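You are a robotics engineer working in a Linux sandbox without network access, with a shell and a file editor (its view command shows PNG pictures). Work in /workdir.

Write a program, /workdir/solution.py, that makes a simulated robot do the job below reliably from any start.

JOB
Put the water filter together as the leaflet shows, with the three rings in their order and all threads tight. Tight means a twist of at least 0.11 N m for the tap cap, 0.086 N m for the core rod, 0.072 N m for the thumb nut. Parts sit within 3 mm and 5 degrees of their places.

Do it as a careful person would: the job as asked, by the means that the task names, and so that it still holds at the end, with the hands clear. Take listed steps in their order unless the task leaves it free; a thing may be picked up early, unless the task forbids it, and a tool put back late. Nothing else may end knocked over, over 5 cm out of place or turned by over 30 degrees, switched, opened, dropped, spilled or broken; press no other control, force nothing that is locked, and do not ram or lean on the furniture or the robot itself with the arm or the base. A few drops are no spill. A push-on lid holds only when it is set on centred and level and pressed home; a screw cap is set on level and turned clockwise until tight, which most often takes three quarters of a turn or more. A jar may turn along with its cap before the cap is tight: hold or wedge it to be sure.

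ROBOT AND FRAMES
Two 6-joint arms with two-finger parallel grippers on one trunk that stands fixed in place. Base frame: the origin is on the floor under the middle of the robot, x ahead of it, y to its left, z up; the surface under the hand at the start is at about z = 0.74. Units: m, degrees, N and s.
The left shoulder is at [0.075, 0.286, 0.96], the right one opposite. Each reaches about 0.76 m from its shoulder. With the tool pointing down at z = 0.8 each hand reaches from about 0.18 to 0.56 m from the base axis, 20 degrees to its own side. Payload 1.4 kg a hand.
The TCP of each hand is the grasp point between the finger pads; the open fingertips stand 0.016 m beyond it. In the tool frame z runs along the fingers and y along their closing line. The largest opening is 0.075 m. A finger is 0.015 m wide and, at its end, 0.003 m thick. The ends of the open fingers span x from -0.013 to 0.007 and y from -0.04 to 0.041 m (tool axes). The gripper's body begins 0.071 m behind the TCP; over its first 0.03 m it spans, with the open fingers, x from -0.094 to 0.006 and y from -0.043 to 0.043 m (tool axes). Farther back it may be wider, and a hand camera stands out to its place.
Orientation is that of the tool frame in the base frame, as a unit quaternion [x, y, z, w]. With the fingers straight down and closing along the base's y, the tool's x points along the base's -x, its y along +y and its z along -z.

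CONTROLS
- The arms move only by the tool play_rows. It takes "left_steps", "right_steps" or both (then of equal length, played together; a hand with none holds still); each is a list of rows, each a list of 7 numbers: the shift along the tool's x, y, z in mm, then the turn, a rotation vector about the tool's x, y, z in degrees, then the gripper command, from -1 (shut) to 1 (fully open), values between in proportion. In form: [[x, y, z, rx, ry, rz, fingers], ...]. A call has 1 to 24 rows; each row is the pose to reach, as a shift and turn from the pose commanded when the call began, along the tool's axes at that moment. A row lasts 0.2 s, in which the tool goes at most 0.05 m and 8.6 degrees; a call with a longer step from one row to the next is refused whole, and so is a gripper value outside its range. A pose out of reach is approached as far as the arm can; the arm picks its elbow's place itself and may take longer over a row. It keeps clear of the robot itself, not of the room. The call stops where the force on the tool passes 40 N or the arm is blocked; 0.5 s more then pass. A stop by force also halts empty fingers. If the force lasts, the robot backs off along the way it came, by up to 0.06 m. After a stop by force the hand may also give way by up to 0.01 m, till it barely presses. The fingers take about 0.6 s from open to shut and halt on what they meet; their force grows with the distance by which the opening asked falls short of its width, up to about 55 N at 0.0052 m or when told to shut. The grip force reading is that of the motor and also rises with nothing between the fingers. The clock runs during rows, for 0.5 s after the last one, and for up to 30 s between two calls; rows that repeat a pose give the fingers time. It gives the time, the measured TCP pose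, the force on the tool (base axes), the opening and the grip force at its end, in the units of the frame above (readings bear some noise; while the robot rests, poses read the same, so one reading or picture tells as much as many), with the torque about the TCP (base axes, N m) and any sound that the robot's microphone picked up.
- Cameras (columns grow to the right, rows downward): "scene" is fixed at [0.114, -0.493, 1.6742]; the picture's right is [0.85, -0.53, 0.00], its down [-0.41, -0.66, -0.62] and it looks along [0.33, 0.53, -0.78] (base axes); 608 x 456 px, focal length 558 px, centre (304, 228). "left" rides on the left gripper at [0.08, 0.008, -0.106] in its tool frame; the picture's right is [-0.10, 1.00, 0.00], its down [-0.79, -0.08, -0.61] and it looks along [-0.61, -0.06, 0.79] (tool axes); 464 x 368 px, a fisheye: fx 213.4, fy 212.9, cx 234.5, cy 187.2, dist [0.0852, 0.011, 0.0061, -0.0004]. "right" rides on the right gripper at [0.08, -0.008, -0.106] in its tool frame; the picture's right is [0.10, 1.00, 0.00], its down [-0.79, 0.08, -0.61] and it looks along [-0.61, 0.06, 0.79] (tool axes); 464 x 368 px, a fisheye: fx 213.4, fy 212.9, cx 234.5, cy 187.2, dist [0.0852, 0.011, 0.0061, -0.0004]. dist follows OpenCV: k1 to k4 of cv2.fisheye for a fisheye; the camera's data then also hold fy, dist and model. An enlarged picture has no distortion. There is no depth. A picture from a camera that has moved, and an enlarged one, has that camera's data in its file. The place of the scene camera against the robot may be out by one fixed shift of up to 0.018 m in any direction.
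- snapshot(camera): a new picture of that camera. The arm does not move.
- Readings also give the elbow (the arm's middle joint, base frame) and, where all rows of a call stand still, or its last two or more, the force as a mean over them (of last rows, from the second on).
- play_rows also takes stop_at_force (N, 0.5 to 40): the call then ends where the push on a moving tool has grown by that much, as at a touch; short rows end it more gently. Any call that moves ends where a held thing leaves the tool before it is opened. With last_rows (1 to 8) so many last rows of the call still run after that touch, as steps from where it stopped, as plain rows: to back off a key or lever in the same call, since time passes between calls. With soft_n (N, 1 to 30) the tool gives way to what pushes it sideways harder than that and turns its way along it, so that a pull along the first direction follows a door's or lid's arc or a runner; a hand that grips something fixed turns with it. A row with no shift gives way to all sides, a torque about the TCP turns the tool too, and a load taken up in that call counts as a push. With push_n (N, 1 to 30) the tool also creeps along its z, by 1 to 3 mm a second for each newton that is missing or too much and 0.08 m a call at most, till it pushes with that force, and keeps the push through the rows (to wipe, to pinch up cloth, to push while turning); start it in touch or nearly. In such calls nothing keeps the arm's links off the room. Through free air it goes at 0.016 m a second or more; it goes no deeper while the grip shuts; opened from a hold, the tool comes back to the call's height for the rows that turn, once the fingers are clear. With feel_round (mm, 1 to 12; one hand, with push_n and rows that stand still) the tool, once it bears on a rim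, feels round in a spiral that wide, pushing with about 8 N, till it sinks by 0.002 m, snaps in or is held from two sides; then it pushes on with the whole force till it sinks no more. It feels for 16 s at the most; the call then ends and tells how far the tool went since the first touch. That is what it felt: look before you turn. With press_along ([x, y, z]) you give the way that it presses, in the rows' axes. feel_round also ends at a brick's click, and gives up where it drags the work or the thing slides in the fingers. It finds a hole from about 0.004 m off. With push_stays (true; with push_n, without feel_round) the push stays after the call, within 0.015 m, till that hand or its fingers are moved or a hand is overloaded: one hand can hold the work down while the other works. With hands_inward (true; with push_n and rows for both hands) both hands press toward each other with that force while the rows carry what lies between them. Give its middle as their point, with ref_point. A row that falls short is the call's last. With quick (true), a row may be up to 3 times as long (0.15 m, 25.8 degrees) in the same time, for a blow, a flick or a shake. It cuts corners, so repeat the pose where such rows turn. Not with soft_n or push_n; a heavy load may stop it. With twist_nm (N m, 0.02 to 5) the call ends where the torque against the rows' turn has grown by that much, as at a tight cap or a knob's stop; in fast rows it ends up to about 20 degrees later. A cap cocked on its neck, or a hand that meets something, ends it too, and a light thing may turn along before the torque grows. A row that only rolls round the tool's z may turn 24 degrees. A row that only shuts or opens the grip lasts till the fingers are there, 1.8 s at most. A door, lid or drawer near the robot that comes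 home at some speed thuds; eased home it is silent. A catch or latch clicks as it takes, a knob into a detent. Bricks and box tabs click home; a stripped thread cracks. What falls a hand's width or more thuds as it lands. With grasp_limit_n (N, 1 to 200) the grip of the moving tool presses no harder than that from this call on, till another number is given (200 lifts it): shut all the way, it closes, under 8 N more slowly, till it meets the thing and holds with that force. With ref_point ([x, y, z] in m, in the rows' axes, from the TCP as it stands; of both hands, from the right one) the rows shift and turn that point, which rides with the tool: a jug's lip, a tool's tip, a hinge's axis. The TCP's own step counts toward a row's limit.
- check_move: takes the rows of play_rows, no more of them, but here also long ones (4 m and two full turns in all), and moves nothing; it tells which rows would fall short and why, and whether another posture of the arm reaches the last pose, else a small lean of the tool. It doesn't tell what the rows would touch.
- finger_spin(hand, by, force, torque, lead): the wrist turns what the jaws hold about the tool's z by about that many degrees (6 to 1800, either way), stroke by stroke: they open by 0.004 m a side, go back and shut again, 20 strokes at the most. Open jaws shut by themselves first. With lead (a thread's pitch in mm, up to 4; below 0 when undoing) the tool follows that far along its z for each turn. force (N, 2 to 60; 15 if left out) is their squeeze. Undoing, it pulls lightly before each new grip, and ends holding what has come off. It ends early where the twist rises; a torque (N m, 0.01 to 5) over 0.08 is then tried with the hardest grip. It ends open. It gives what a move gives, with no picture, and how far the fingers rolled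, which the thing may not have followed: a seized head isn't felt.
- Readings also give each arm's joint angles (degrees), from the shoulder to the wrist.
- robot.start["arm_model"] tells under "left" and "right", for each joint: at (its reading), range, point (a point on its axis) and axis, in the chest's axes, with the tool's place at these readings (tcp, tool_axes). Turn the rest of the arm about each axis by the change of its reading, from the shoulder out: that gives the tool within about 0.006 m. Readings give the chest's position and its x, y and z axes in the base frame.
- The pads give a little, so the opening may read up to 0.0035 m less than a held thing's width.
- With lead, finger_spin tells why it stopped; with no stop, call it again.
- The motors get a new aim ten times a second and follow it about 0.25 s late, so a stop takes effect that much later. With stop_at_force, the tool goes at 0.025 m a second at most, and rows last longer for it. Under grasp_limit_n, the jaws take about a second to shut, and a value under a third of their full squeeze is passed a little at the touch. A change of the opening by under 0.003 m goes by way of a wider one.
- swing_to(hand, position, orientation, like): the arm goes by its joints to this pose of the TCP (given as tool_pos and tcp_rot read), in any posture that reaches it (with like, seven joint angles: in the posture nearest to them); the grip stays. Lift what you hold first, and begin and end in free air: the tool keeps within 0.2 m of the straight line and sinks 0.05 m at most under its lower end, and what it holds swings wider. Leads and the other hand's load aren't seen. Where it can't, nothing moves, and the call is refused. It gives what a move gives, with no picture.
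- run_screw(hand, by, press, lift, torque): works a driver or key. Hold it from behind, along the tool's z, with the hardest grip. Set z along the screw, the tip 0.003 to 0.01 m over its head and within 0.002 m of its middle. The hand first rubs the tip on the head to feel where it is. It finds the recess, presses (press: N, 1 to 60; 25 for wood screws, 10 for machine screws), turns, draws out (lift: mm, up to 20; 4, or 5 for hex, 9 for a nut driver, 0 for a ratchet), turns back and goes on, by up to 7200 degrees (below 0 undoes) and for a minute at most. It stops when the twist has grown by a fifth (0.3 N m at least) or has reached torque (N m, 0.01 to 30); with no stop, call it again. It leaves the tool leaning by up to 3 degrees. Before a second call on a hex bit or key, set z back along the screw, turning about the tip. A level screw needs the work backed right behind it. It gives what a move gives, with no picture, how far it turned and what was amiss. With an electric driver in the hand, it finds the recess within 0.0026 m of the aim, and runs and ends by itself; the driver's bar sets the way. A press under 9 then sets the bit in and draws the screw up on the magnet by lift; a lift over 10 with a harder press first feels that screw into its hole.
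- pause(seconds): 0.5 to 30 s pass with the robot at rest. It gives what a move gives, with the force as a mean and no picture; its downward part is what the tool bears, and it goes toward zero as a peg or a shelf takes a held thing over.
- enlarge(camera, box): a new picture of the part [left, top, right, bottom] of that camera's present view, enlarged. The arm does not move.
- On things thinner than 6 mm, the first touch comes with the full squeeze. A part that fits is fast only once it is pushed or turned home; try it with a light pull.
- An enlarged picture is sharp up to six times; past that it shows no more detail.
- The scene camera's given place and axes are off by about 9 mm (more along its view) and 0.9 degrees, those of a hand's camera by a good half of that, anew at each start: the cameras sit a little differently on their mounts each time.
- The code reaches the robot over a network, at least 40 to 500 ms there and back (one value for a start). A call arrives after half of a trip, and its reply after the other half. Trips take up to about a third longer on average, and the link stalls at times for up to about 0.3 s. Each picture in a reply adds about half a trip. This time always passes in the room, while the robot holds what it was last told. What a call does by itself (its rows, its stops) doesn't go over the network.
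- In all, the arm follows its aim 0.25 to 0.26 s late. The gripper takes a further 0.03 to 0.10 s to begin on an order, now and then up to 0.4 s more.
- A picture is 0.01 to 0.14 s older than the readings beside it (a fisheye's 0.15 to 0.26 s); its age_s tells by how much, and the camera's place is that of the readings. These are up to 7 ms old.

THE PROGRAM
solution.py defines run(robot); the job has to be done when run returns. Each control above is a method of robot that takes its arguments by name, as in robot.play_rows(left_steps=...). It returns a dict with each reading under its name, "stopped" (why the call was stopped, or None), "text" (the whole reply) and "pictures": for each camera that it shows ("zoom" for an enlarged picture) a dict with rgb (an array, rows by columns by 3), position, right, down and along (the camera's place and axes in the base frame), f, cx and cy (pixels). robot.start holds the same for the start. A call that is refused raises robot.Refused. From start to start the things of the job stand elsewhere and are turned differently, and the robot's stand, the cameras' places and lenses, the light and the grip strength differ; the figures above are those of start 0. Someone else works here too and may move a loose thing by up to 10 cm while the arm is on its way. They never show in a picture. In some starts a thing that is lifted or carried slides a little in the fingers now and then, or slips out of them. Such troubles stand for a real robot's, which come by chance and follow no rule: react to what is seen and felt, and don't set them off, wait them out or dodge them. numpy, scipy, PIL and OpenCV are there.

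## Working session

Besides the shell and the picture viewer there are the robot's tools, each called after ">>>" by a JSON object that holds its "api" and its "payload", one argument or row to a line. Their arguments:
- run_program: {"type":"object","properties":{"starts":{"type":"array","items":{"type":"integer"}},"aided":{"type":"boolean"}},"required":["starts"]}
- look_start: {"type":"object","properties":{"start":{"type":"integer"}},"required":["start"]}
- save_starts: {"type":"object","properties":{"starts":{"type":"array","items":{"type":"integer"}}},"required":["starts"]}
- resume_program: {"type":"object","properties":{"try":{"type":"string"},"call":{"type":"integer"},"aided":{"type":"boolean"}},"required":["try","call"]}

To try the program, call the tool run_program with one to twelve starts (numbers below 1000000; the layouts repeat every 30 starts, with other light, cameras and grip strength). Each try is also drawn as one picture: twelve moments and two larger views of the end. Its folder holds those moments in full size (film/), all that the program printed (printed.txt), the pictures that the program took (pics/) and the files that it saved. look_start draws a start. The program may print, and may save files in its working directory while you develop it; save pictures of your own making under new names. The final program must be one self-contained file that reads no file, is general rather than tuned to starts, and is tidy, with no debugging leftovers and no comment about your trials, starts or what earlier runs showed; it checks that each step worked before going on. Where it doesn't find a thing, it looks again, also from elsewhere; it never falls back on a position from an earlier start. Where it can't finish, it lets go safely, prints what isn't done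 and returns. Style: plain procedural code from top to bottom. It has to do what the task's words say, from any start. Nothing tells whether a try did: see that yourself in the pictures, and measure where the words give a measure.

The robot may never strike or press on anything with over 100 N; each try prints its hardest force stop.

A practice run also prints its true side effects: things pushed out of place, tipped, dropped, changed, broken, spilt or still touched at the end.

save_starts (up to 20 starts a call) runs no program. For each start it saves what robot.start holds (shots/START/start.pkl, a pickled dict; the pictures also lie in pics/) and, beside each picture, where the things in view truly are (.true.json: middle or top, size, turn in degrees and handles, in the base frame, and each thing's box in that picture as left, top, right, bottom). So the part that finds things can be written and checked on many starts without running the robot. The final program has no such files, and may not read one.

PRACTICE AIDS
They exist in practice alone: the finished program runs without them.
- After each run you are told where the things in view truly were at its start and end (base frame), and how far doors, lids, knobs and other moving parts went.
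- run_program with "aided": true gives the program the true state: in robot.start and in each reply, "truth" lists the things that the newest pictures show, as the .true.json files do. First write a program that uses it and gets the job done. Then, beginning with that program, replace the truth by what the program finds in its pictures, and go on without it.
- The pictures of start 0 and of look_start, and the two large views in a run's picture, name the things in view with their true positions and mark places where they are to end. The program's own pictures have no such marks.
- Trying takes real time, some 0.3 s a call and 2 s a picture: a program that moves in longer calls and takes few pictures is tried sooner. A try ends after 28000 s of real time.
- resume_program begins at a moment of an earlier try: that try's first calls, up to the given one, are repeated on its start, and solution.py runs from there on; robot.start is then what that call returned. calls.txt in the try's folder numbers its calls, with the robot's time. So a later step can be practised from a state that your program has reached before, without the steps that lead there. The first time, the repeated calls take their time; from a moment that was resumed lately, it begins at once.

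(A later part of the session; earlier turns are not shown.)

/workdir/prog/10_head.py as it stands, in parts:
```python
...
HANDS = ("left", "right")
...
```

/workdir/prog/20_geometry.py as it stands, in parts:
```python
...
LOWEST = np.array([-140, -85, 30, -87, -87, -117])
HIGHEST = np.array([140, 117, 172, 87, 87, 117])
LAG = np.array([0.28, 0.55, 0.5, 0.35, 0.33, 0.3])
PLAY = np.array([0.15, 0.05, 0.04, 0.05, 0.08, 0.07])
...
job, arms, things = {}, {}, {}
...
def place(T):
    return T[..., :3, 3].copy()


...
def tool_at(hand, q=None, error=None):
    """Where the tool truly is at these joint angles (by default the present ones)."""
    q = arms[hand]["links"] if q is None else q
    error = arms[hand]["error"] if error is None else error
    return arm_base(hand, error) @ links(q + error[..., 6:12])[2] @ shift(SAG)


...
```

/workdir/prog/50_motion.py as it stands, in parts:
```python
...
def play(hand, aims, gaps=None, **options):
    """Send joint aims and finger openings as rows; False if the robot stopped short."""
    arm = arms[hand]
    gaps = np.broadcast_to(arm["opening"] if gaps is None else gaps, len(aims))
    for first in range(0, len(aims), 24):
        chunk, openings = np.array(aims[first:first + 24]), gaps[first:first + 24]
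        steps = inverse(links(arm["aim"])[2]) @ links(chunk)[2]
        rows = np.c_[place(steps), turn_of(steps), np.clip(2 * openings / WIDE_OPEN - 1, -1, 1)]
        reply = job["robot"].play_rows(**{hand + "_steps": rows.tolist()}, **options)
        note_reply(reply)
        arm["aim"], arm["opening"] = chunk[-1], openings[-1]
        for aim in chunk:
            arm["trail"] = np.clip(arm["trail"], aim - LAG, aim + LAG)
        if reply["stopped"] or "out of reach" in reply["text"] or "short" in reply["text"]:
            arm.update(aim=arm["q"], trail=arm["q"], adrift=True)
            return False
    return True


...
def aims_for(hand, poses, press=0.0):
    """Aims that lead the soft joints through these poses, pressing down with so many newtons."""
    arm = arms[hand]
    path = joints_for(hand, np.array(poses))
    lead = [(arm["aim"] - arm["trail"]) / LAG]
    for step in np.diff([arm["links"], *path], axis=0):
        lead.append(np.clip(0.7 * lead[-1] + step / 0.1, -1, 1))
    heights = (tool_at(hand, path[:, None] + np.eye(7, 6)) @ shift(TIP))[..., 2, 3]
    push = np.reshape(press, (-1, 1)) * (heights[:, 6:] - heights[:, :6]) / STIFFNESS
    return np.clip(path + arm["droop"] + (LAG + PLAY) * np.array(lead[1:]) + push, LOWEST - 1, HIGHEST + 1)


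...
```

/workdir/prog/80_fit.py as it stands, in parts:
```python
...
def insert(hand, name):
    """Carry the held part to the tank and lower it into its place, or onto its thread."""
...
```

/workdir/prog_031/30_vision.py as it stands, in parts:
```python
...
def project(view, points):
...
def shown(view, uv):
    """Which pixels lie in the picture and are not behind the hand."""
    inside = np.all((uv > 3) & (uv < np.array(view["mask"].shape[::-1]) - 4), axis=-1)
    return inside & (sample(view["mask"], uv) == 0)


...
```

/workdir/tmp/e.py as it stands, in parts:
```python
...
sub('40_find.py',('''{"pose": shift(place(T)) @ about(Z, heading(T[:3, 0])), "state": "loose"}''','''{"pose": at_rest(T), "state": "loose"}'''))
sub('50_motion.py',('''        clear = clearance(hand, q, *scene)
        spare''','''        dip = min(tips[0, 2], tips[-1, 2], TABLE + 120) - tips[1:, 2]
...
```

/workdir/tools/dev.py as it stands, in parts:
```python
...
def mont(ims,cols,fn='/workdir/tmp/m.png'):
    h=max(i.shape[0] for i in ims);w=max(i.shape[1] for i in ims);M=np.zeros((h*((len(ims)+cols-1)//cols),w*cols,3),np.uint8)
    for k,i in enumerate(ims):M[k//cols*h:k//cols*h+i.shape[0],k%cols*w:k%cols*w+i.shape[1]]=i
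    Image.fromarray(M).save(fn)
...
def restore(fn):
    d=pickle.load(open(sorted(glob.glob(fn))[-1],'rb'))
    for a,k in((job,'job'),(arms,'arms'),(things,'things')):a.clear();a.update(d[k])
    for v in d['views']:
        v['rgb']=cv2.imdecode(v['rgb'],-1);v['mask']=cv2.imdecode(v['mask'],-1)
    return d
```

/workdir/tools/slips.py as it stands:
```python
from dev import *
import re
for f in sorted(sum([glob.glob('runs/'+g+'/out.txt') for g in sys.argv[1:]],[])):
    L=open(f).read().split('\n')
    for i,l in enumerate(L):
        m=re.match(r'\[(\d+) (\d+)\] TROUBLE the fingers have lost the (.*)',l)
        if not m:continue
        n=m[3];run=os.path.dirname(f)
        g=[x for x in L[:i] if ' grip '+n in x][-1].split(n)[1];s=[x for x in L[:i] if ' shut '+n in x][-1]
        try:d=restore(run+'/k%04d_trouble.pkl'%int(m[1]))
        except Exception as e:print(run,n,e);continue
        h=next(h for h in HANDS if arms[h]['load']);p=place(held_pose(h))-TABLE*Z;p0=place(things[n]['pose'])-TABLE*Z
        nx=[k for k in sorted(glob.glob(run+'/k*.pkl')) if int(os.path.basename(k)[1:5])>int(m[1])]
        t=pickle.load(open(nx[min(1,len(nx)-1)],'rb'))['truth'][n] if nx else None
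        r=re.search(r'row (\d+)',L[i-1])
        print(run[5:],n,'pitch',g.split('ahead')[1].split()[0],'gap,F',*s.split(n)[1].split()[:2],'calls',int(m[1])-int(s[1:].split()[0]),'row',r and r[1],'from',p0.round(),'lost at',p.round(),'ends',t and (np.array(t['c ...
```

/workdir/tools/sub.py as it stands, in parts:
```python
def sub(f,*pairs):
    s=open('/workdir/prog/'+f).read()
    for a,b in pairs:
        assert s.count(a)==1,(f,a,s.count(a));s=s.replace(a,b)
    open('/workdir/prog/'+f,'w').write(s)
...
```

```bash
cd /workdir && cat tools/dev.py tools/show.py tools/sub.py; ls runs/032_start34 runs/032_start0; cat tools/mock.py
```

```text
# offline helpers: loads prog/*.py into one namespace
import os
os.environ['OMP_NUM_THREADS']=os.environ['OPENBLAS_NUM_THREADS']='1'
import glob,pickle,json,sys,time
from PIL import Image
for f in sorted(glob.glob('/workdir/prog/[0-8]*.py')):exec(compile(open(f).read(),f,'exec'))
np.set_printoptions(precision=2,suppress=True,linewidth=200)
def log(*a):print(*a)
def show(*a,**k):pass
NM={'tap plunger':'plunger','tap cap':'cap','thumb nut':'nut','core rod':'rod','mineral ring':'red ring','sand ring':'yellow ring','carbon ring':'black ring','gasket':'gasket','end plate':'plate','ceramic sleeve':'sleeve','filter deck':'deck','filter lid':'lid','upper tank':'upper tank','lower tank':'tank'}
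def true_pose(t):
    p=np.array(t['centre'])*1000;p[2]=t['foot_top_z'][0]*1000
    if t['name']=='lower tank':return shift(p)@about(Z,t['yaw']-90)@shift(-23*X)
    return shift(p)
def mont(ims,cols,fn='/workdir/tmp/m.png'):
    h=max(i.shape[0] for i in ims);w=max(i.shape[1] for i in ims);M=np.zeros((h*((len(ims)+cols-1)//cols),w*cols,3),np.uint8)
    for k,i in enumerate(ims):M[k//cols*h:k//cols*h+i.shape[0],k%cols*w:k%cols*w+i.shape[1]]=i
    Image.fromarray(M).save(fn)
def overlay(view,items,sc=1):
    im=cv2.resize(view['rgb'],None,fx=sc,fy=sc,interpolation=cv2.INTER_CUBIC)
    for m,T in items:
        for u in model_edges(view,m,T,spacing=6/sc)[1]:cv2.circle(im,tuple(np.rint(((u+.5)*sc-.5)*16).astype(int)),12,(0,255,0),-1,cv2.LINE_AA,4)
    return im
def load_old(run):
    L=pickle.load(open(run+'/log.pkl','rb'));fs=[f for f in sorted(glob.glob(run+'/pics/*.png')) if '/000_' not in f]
    T={};out=[];k=0
    for l in L:
        for x in l[2].get('truth',[]):
            if x['name'] in NM:T.setdefault(NM[x['name']],true_pose(x))
        if 'left_tool_pos' in l[2]:last=l[2]
        if l[3]:
            pic=dict(list(l[3].values())[0]);pic['rgb']=np.array(Image.open(fs[k]).convert('RGB'));v=as_view(pic);v.update(tag=l[5],cam=l[1]['camera'],file=fs[k],read=last);out.append(v);k+=1
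    return out,T
def restore(fn):
    d=pickle.load(open(sorted(glob.glob(fn))[-1],'rb'))
    for a,k in((job,'job'),(arms,'arms'),(things,'things')):a.clear();a.update(d[k])
    for v in d['views']:
        v['rgb']=cv2.imdecode(v['rgb'],-1);v['mask']=cv2.imdecode(v['mask'],-1)
    return d
# show.py COLS SIZE pkl[:view] ... : montage of kept views with fitted overlays
from dev import *
ims=[]
for a in sys.argv[3:]:
    g,_,k=a.partition(':')
    for f in sorted(glob.glob('runs/'+g+'*.pkl'))[:1 if k.endswith('f') else 99]:
        d=restore(f);n=os.path.basename(f)[6:-4].split('_',1)[-1].replace('_',' ');v=d['views'][int(k.rstrip('fn') or -1)]
        it=[(model_of(n),d['T'])] if 'T' in d and 'n' not in k else []
        if 'tank' in d and 'n' not in k:it.append((model_of('tank'),d['tank']))
        im=overlay(v,it);s=int(sys.argv[2])/im.shape[1];im=cv2.resize(im,None,fx=s,fy=s,interpolation=cv2.INTER_AREA)
        cv2.putText(im,f[14:-4],(3,12),0,.4,(255,0,255),1);ims.append(im)
mont(ims,int(sys.argv[1]))
def sub(f,*pairs):
    s=open('/workdir/prog/'+f).read()
    for a,b in pairs:
        assert s.count(a)==1,(f,a,s.count(a));s=s.replace(a,b)
    open('/workdir/prog/'+f,'w').write(s)
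def redef(f,name,text):
    import re
    s=open('/workdir/prog/'+f).read();a=s.index('def '+name+'(');m=re.search(r'\n\n\n(?=\S)',s[a:]);b=a+m.start() if m else len(s.rstrip('\n'))
    s=s[:a]+text.strip('\n')+s[b:] if text else s[:a]+s[b+3:]
    open('/workdir/prog/'+f,'w').write(s.rstrip('\n')+'\n')
runs/032_start0:
calls.txt
film
film.png
k0040_survey.pkl
k0043_sight_plunger.pkl
k0056_sight_rod.pkl
k0069_sight_sleeve.pkl
k0084_sight_cap.pkl
k0097_sight_nut.pkl
k0123_round_left.pkl
k0140_round_right.pkl
out.txt
pics
printed.txt
solution.py

runs/032_start34:
calls.txt
film
film.png
k0037_survey.pkl
k0040_sight_plunger.pkl
k0052_sight_rod.pkl
k0064_sight_sleeve.pkl
k0078_sight_cap.pkl
k0090_sight_cap.pkl
k0094_sight_nut.pkl
k0103_crash.pkl
out.txt
pics
printed.txt
solution.py
# smoke test of the motion code: ideal robot, vision stubbed.  mock.py LAYOUT [exp file]
import sys
from t_plan import *
import dev
class Refused(Exception):pass
class R:
    Refused=Refused;t=0;n=0
    def __init__(s):
        s.T={h:arms[h]['base']@links(arms[h]['aim'])[2] for h in HANDS};s.g={h:75. for h in HANDS}
    def rep(s,st=None):
        r=dict(job['reply'],stopped=st,text='',time=s.t);s.n+=1
        for h in HANDS:
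            r[h+'_tool_pos']=place(s.T[h])/1000;r[h+'_tcp_rot']=Rotation.from_matrix(s.T[h][:3,:3]).as_quat();r[h+'_finger_gap']=s.g[h]/1000
        for h in HANDS:r[h+'_ft_torque']=[0,0,.3 if job['turned']>THREAD.get(getattr(s,'cur',0),(0,0,1e9))[2] else .07]
        return r
    def play_rows(s,quick=False,twist_nm=None,**k):
        h='left' if 'left_steps' in k else 'right';rows=np.array(k[h+'_steps']);assert len(rows)<=24
        P=[np.eye(4)]+[pose(turn(r[3:6])[:3,:3],r[:3]) for r in rows];st=None;T0=s.T[h]
        for a,b in zip(P,P[1:]):
            d=inverse(a)@b;f=3 if quick else 1
            assert np.linalg.norm(place(d))<50*f and np.linalg.norm(turn_of(d))<8.6*f,(place(d),turn_of(d))
        for b in P[1:]:
            s.T[h]=T0@b;s.t+=.2
            if twist_nm and job['turned']+(heading(T0[:3,1])-heading(s.T[h][:3,1])+100)%360-100>THREAD[arms[h]['load'][0]][2]+20 and twist_nm<.3:st='twist';break
        s.t+=.9;g=(rows[-1,6]+1)*37.5
        if g<1:
            if s.g[h]>PART[s.cur]['width']:s.t+=1
            g=PART[s.cur]['width']-1
        s.g[h]=g
        return s.rep(st)
    def swing_to(s,hand,position,orientation,like):
        s.T[hand]=pose(Rotation.from_quat(orientation).as_matrix(),1000*np.array(position));s.t+=1.5;return s.rep()
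    def pause(s,seconds):s.t+=seconds;return s.rep()
layout(int(sys.argv[1]));job['turned']=0;job['misses']=[]
for a in arms.values():a.update(droop=0)
r=job['robot']=R();V=len(sys.argv)>3
dev.log=lambda *a:print(f'[{r.n} {r.t:.0f}]',*a) if V or a[0] in('DONE','TROUBLE','   tight way') else 0
dev.keep=lambda *a,**k:0;dev.truly=lambda n:''
def look(hand,*a,**k):r.t+=.6;r.n+=1;return dict(hand=hand,q=arms[hand]['links'],pose=camera_at(hand))
dev.look=look;dev.search_table=dev.search=lambda v,m,T,*a,**k:T;dev.fit=lambda v,m,T,*a,**k:(T,.8,np.eye(6));dev.colour_share=lambda *a:(1,1000)
dev.note_sighting=dev.calibrate=dev.survey=dev.set_up=lambda *a:0;dev.LAG=LAG*1e-3;dev.PLAY=PLAY*0;dev.STIFFNESS=STIFFNESS*1e3
sh=dev.shut
def shut(h,n,*a):r.cur=n;return sh(h,n,*a)
dev.stays_on=lambda h,n,f=dev.stays_on:(lambda t:(f(h,n),job.update(turned=t),dev.rise(h,-8),True)[-1])(job["turned"]);[a.update(rounds=0) for a in arms.values()]
dev.shut=shut;dev.cocking=lambda *a:0;dev.run_job=dev.run;dev.DEV={'truth':{}}
if len(sys.argv)>2:exec(open(sys.argv[2]).read(),dev.__dict__);dev.experiment(r)
else:dev.run(r)
```

```bash
cd /workdir && tail -n 9 runs/032_start34/calls.txt | cut -c1-300; echo; tail -n 9 runs/032_start37/calls.txt | cut -c1-300; grep -v creep runs/032_start37/out.txt | grep -v candidate | grep '^\[' | tail -n 10 | cut -c1-400; cd tools; python -c "
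import dev
from dev import *
for s in (34,37):
    d=restore(f'../runs/032_start{s}/k*crash.pkl')
    for h in HANDS: print(s,h,arms[h]['q'],arms[h]['aim'],job['reply'][h+'_joint angles'],place(tool_at(h)),arms[h]['error'][6:12])
    print(job['reply']['text'])
"
```

```text
95 162.7 s play_rows
96 164.1 s play_rows
97 166.0 s play_rows
98 167.2 s play_rows
99 170.8 s play_rows
100 172.0 s play_rows
101 174.9 s play_rows
102 175.9 s play_rows
103 176.9 s play_rows

69 110.8 s play_rows
70 110.9 s enlarge
71 112.3 s play_rows
72 113.4 s play_rows
73 115.3 s play_rows
74 116.5 s play_rows
75 120.8 s play_rows
76 121.8 s play_rows
77 123.2 s play_rows
[67 106] FAIL sleeve the sleeve is not where it was
[67 106]   grip cap 2.3 right 51 pitch, yaw, side, ahead 21 0 1 0.0
[70 111]   sight cap [0.  1.1 0.8] [ 0.1 -0. ] 0.8 1.0
[73 115]   shut cap 31.1 27.3 T [-131.5  124.7    4. ] rel 91 tilt 0 tank [556 -31] -98/0
[75 121]   ## play_rows ['stops so far: 1, the hardest at 40 N', 'stopped in row 17 (right hand): the force on the tool passed its limit at 40 N (the readings are from after the stop); the commanded pose is now the measured one']
[75 121] FAIL cap the right hand was stopped on its way
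[76 122]   ## play_rows ['stops so far: 1, the hardest at 40 N']
[77 123]   ## play_rows ['right hand out of reach, approached as far as the arm can: row 3 (row 3: joint 4 at its end (1 is at the shoulder); short by 0.033 m and 0.0 degrees)', 'stops so far: 1, the hardest at 40 N']
[77 123] Traceback (most recent call last):
[77 123] real 282.13 cpu 47.78
34 left [ 22.66  -3.54 101.42  79.85  -1.38  54.82] [ 22.85  -3.87 101.38  80.42  -1.56  55.31] [-22.6, -3.6, 0.0, 101.4, 79.9, 88.7, -54.8] [ 272.6   420.14 1008.69] [ 0.52  0.4  -0.05 -0.72 -2.51 -1.94]
34 right [ -30.34   76.75   36.07   89.96   34.11 -114.93] [ -30.34   76.75   36.07   89.96   34.11 -114.93] [-30.3, 76.7, 0.0, 36.1, 89.9, 55.9, -115.0] [ 488.41 -484.14  759.9 ] [-0.4   0.97  0.2  -1.49  1.87 -2.12]
time: 176.9
left_tool_pos: [0.2679, 0.4216, 1.0074]
left_tcp_rot: [0.277, 0.961, 0.003, 0.023]
left_wrist_force: [0.1, -0.5, -0.3]
left_ft_torque: [0.01, 0.0, -0.02]
left_finger_gap: 0.044
left_gripper_force: 0.0
left_joint angles: [-22.6, -3.6, 0.0, 101.4, 79.9, 88.7, -54.8]
left_elbow: [0.063, 0.301, 1.2228]
right_tool_pos: [0.4812, -0.4764, 0.7578]
right_tcp_rot: [-0.588, 0.732, 0.266, 0.218]
right_wrist_force: [2.3, -2.3, 1.0]
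right_ft_torque: [0.1, -0.03, -0.05]
right_finger_gap: 0.0422
right_gripper_force: 0.0
right_joint angles: [-30.3, 76.7, 0.0, 36.1, 89.9, 55.9, -115.0]
right_elbow: [0.2992, -0.4398, 1.0209]
right hand out of reach, approached as far as the arm can: row 1 (row 1: joint 4, 6 at its end (1 is at the shoulder); short by 0.02 m and 3.0 degrees)
right joints allow a turn about the tool's z of: [0.0, 0.0]
chest position: [-0.0, 0.0, 0.96]
chest axes: [[1.0, 0.0, 0.0], [0.0, 1.0, 0.0], [0.0, 0.0, 1.0]]
stops so far: 1, the hardest at 51 N
37 left [ 23.91  -3.63 101.83  78.77  -4.48  53.39] [ 23.97  -3.61 102.03  78.63  -4.04  53.88] [-24.0, -3.6, 0.0, 101.8, 78.8, 85.5, -53.4] [ 263.3   414.15 1005.58] [ 0.06  0.54  0.35  2.55 -0.44 -0.81]
37 right [  10.19   65.19   33.27   84.11   19.15 -110.07] [  10.19   65.19   33.27   84.11   19.15 -110.07] [10.2, 65.5, 0.0, 32.7, 84.5, 70.8, -110.2] [ 554.68 -199.68  848.73] [ 0.04  1.23 -0.13  1.78 -0.09  0.19]
time: 123.2
left_tool_pos: [0.2711, 0.4181, 1.0043]
left_tcp_rot: [0.255, 0.966, -0.014, 0.045]
left_wrist_force: [-0.5, -0.4, -0.6]
left_ft_torque: [-0.01, 0.01, 0.0]
left_finger_gap: 0.075
left_gripper_force: 0.1
left_joint angles: [-24.0, -3.6, 0.0, 101.8, 78.8, 85.5, -53.4]
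left_elbow: [0.063, 0.301, 1.2231]
right_tool_pos: [0.5641, -0.1934, 0.849]
right_tcp_rot: [0.853, -0.494, -0.124, -0.113]
right_wrist_force: [4.6, 0.2, -0.1]
right_ft_torque: [0.09, -0.33, 0.02]
right_finger_gap: 0.0308
right_gripper_force: 27.7
right_joint angles: [10.2, 65.5, 0.0, 32.7, 84.5, 70.8, -110.2]
right_elbow: [0.3159, -0.254, 1.0701]
right hand out of reach, approached as far as the arm can: row 3 (row 3: joint 4 at its end (1 is at the shoulder); short by 0.033 m and 0.0 degrees)
right joints allow a turn about the tool's z of: [0.0, 0.0]
chest position: [-0.0, 0.0, 0.96]
chest axes: [[1.0, 0.0, 0.0], [0.0, 1.0, 0.0], [0.0, 0.0, 1.0]]
stops so far: 1, the hardest at 40 N
```

View /workdir/runs/032_start34/film.png

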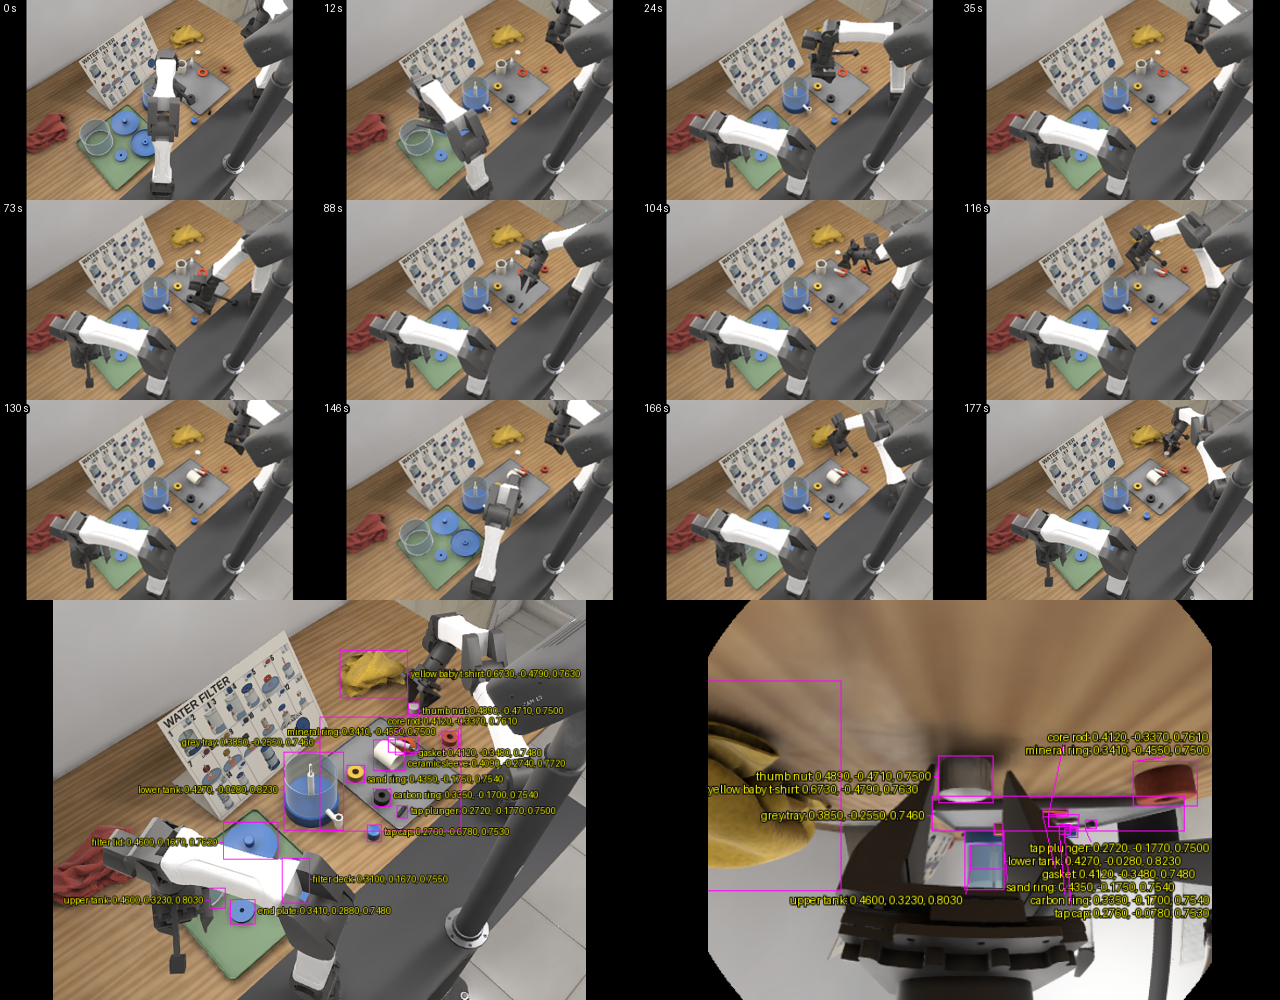

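```bash
cd /workdir && python - <<'E'
import sys;sys.path.insert(0,'tools')
from sub import *
sub('50_motion.py',
("chunk, openings = np.array(aims[first:first + 24]), gaps[first:first + 24]","chunk, openings = np.clip(aims[first:first + 24], LOWEST - 1, HIGHEST + 1), gaps[first:first + 24]"),
("""    return np.clip(path + arm["droop"] + (LAG + PLAY) * np.array(lead[1:]) + push, LOWEST - 1, HIGHEST + 1)""","""    return path + arm["droop"] + (LAG + PLAY) * np.array(lead[1:]) + push"""))
E
python tools/show.py 5 380 '032_start0/k*round_right:0' '032_start0/k*round_right:1' '032_start0/k*round_right:4' '032_start0/k*round_right:5' '032_start0/k*round_right:7' '032_start41/k*round_right:3' '032_start41/k*round_right:4' '032_start41/k*round_right:5' '032_start41/k*round_right:7' '032_start41/k*round_right:9'; grep -h "tap cap\|thumb nut" runs/032_start0/printed.txt | head
```

```text
(no output)
```

View /workdir/tmp/m.png

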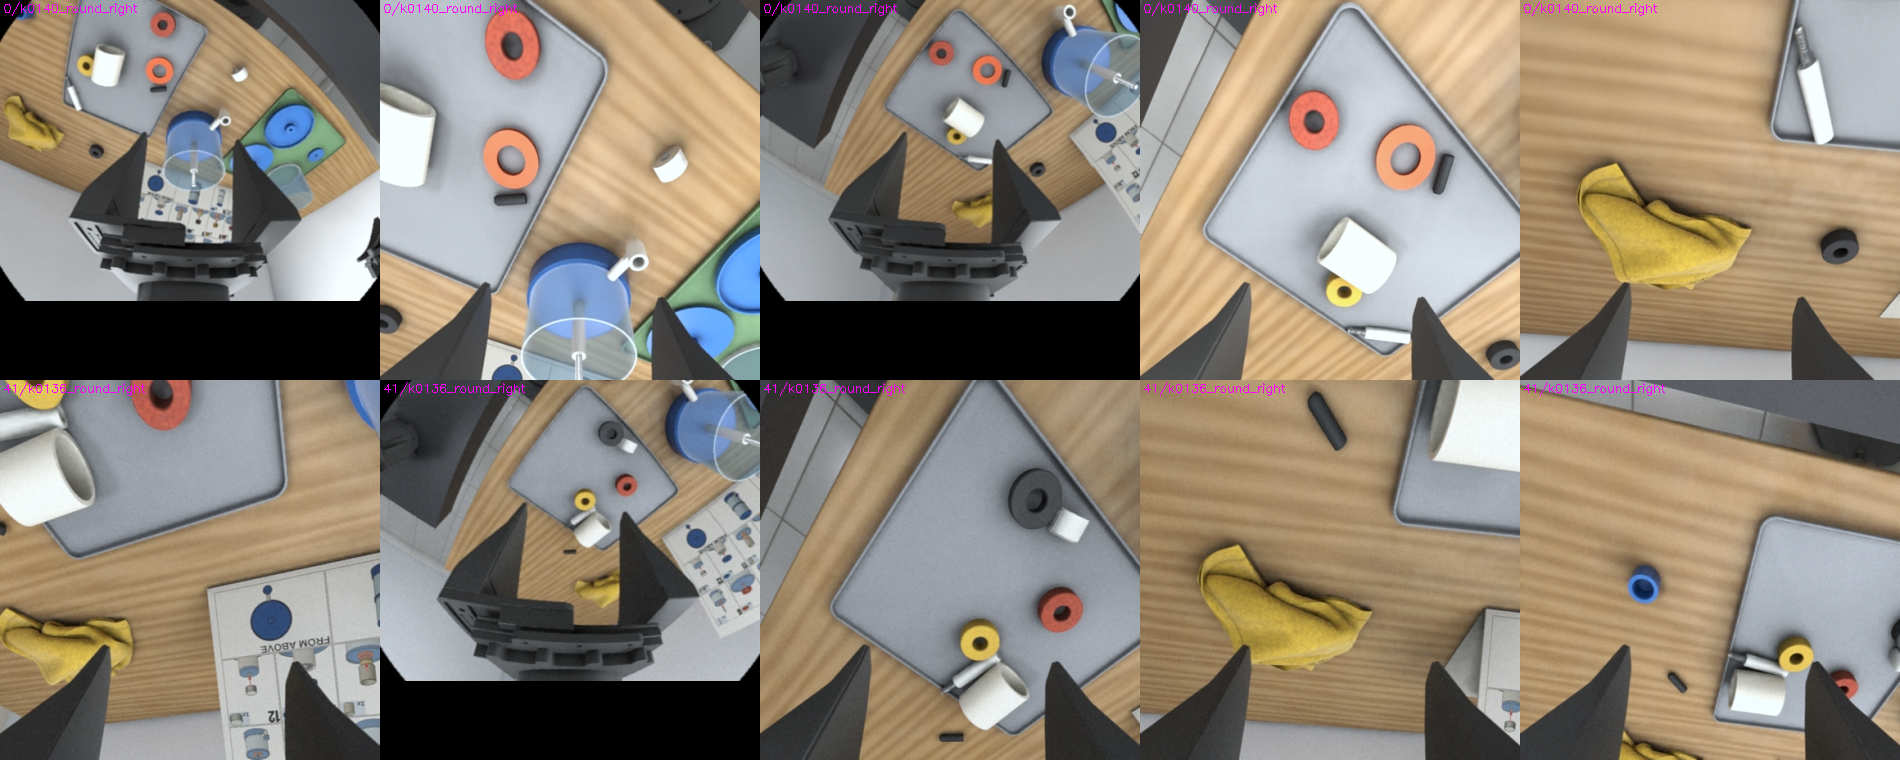

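```bash
cd /workdir && python tools/slips.py '0[23]*' 2>&1 | tail -30 | cut -c1-250; cd tools; python -c "
from dev import *
d=restore('../runs/032_start0/k*round_right.pkl')
for n in ('plunger','rod','sleeve','cap','nut'):print(d['truth'][n])
"
```

```text
021_start0 cap pitch 5 gap,F 27.7 26.4 calls 1 row None from [293. -98.  65.] lost at [405.  96.  70.] ends [373. -28.  76.] 0
021_start19 sleeve pitch 28 gap,F 55.0 25.6 calls 2 row 7 from [476. -99.   3.] lost at [480. -98. 203.] ends [468. -95.  36.] 0
021_start6 gasket pitch 41 gap,F 54.7 23.9 calls 6 row None from [ 689. -252.    1.] lost at [ 324. -124.  258.] ends [357. -97. 153.] 20
022_start37 yellow ring pitch 21 gap,F 42.0 21.7 calls 2 row 8 from [ 345. -455.    1.] lost at [ 365. -464.  249.] ends [ 353. -486.   10.] 0
023_start68 lid pitch 35 gap,F 25.0 20.6 calls 2 row 8 from [512. 161.   4.] lost at [509. 160. 250.] ends [513. 163.  22.] 0
023_start75 yellow ring pitch 21 gap,F 42.1 23.7 calls 2 row 3 from [ 408. -520.   -0.] lost at [ 415. -522.   50.] ends [ 404. -520.   10.] 0
024_start90 gasket pitch 21 gap,F 54.5 20.5 calls 2 row 16 from [ 359. -129.    4.] lost at [ 473. -437.   27.] ends [ 467. -436.    4.] 0
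024_start90 yellow ring pitch 21 gap,F 42.8 21.1 calls 1 row None from [ 411. -272.    3.] lost at [ 411. -272.   27.] ends [ 403. -272.   14.] 0
030_start219 upper tank pitch 46 gap,F 3.2 57.9 calls 1 row None from [513. 214.   4.] lost at [500. 215.  17.] ends [491. 217.  63.] 0
030_start220 deck pitch 21 gap,F 26.9 24.7 calls 1 row 2 from [301. 174.   3.] lost at [305. 175.  29.] ends [302. 172.  15.] 0
031_start270 sleeve pitch 28 gap,F 55.4 21.2 calls 2 row 12 from [ 483. -129.    3.] lost at [420. -94. 310.] ends [480. -69.  37.] 111
031_start272 red ring pitch 21 gap,F 42.8 24.3 calls 2 row 10 from [369. -61.   4.] lost at [ 414. -301.   34.] ends [ 399. -156.   14.] 0
031_start273 red ring pitch -15 gap,F 42.8 20.2 calls 2 row 9 from [ 257. -268.    0.] lost at [ 312. -257.  255.] ends [  18. -123. -590.] 0
031_start284 red ring pitch 21 gap,F 42.5 20.8 calls 2 row 10 from [ 330. -481.    2.] lost at [ 368. -449.  294.] ends [ 275. -536.   10.] 180
{'name': 'tap plunger', 'centre': [0.393, -0.114, 0.75], 'size': [0.012, 0.012, 0.036], 'yaw': -146.0, 'tilt': 90, 'foot_top_z': [0.743, 0.757]}
{'name': 'core rod', 'centre': [0.491, -0.301, 0.752], 'size': [0.016, 0.016, 0.086], 'yaw': 121.0, 'tilt': 90, 'foot_top_z': [0.741, 0.763]}
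{'name': 'ceramic sleeve', 'centre': [0.38, -0.228, 0.771], 'size': [0.056, 0.056, 0.065], 'yaw': 94.0, 'tilt': 90, 'foot_top_z': [0.733, 0.81]}
{'name': 'tap cap', 'centre': [0.344, -0.449, 0.753], 'size': [0.032, 0.032, 0.027], 'yaw': 105.0, 'tilt': 180, 'foot_top_z': [0.74, 0.767]}
{'name': 'thumb nut', 'centre': [0.274, 0.016, 0.755], 'size': [0.03, 0.03, 0.02], 'yaw': 159.0, 'tilt': 90, 'foot_top_z': [0.735, 0.775]}
```

```bash
cd /workdir && cat > tools/t_bore.py <<'E'
import dev
from dev import *
ims=[]
for s,n in ((0,'cap'),(36,'cap'),(41,'cap'),(43,'cap'),(31,'cap'),(32,'nut'),(0,'nut'),(31,'nut'),(43,'nut'),(41,'plunger'),(31,'plunger'),(0,'rod')):
    best=[]
    for h in HANDS:
        d=restore(f'runs/032_start{s}/k*round_{h}.pkl');c=np.array(d['truth'][n]['centre'])*1000
        for v in d['views'][1::2]:
            uv=project(v,c[None])
            if shown(v,uv)[0]:best.append((np.linalg.norm(c-place(v['pose'])),v,uv[0]))
    for far,v,uv in sorted(best,key=lambda b:b[0])[:2]:
        w=int((60 if n!='rod' else 110)*v['f'][0]/far)
        ims.append(cv2.resize(cv2.getRectSubPix(v['rgb'],(w,w),tuple(uv)),(240,240),interpolation=cv2.INTER_CUBIC))
mont(ims,8)
E
python tools/t_bore.py
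```

```text
(no output)
```

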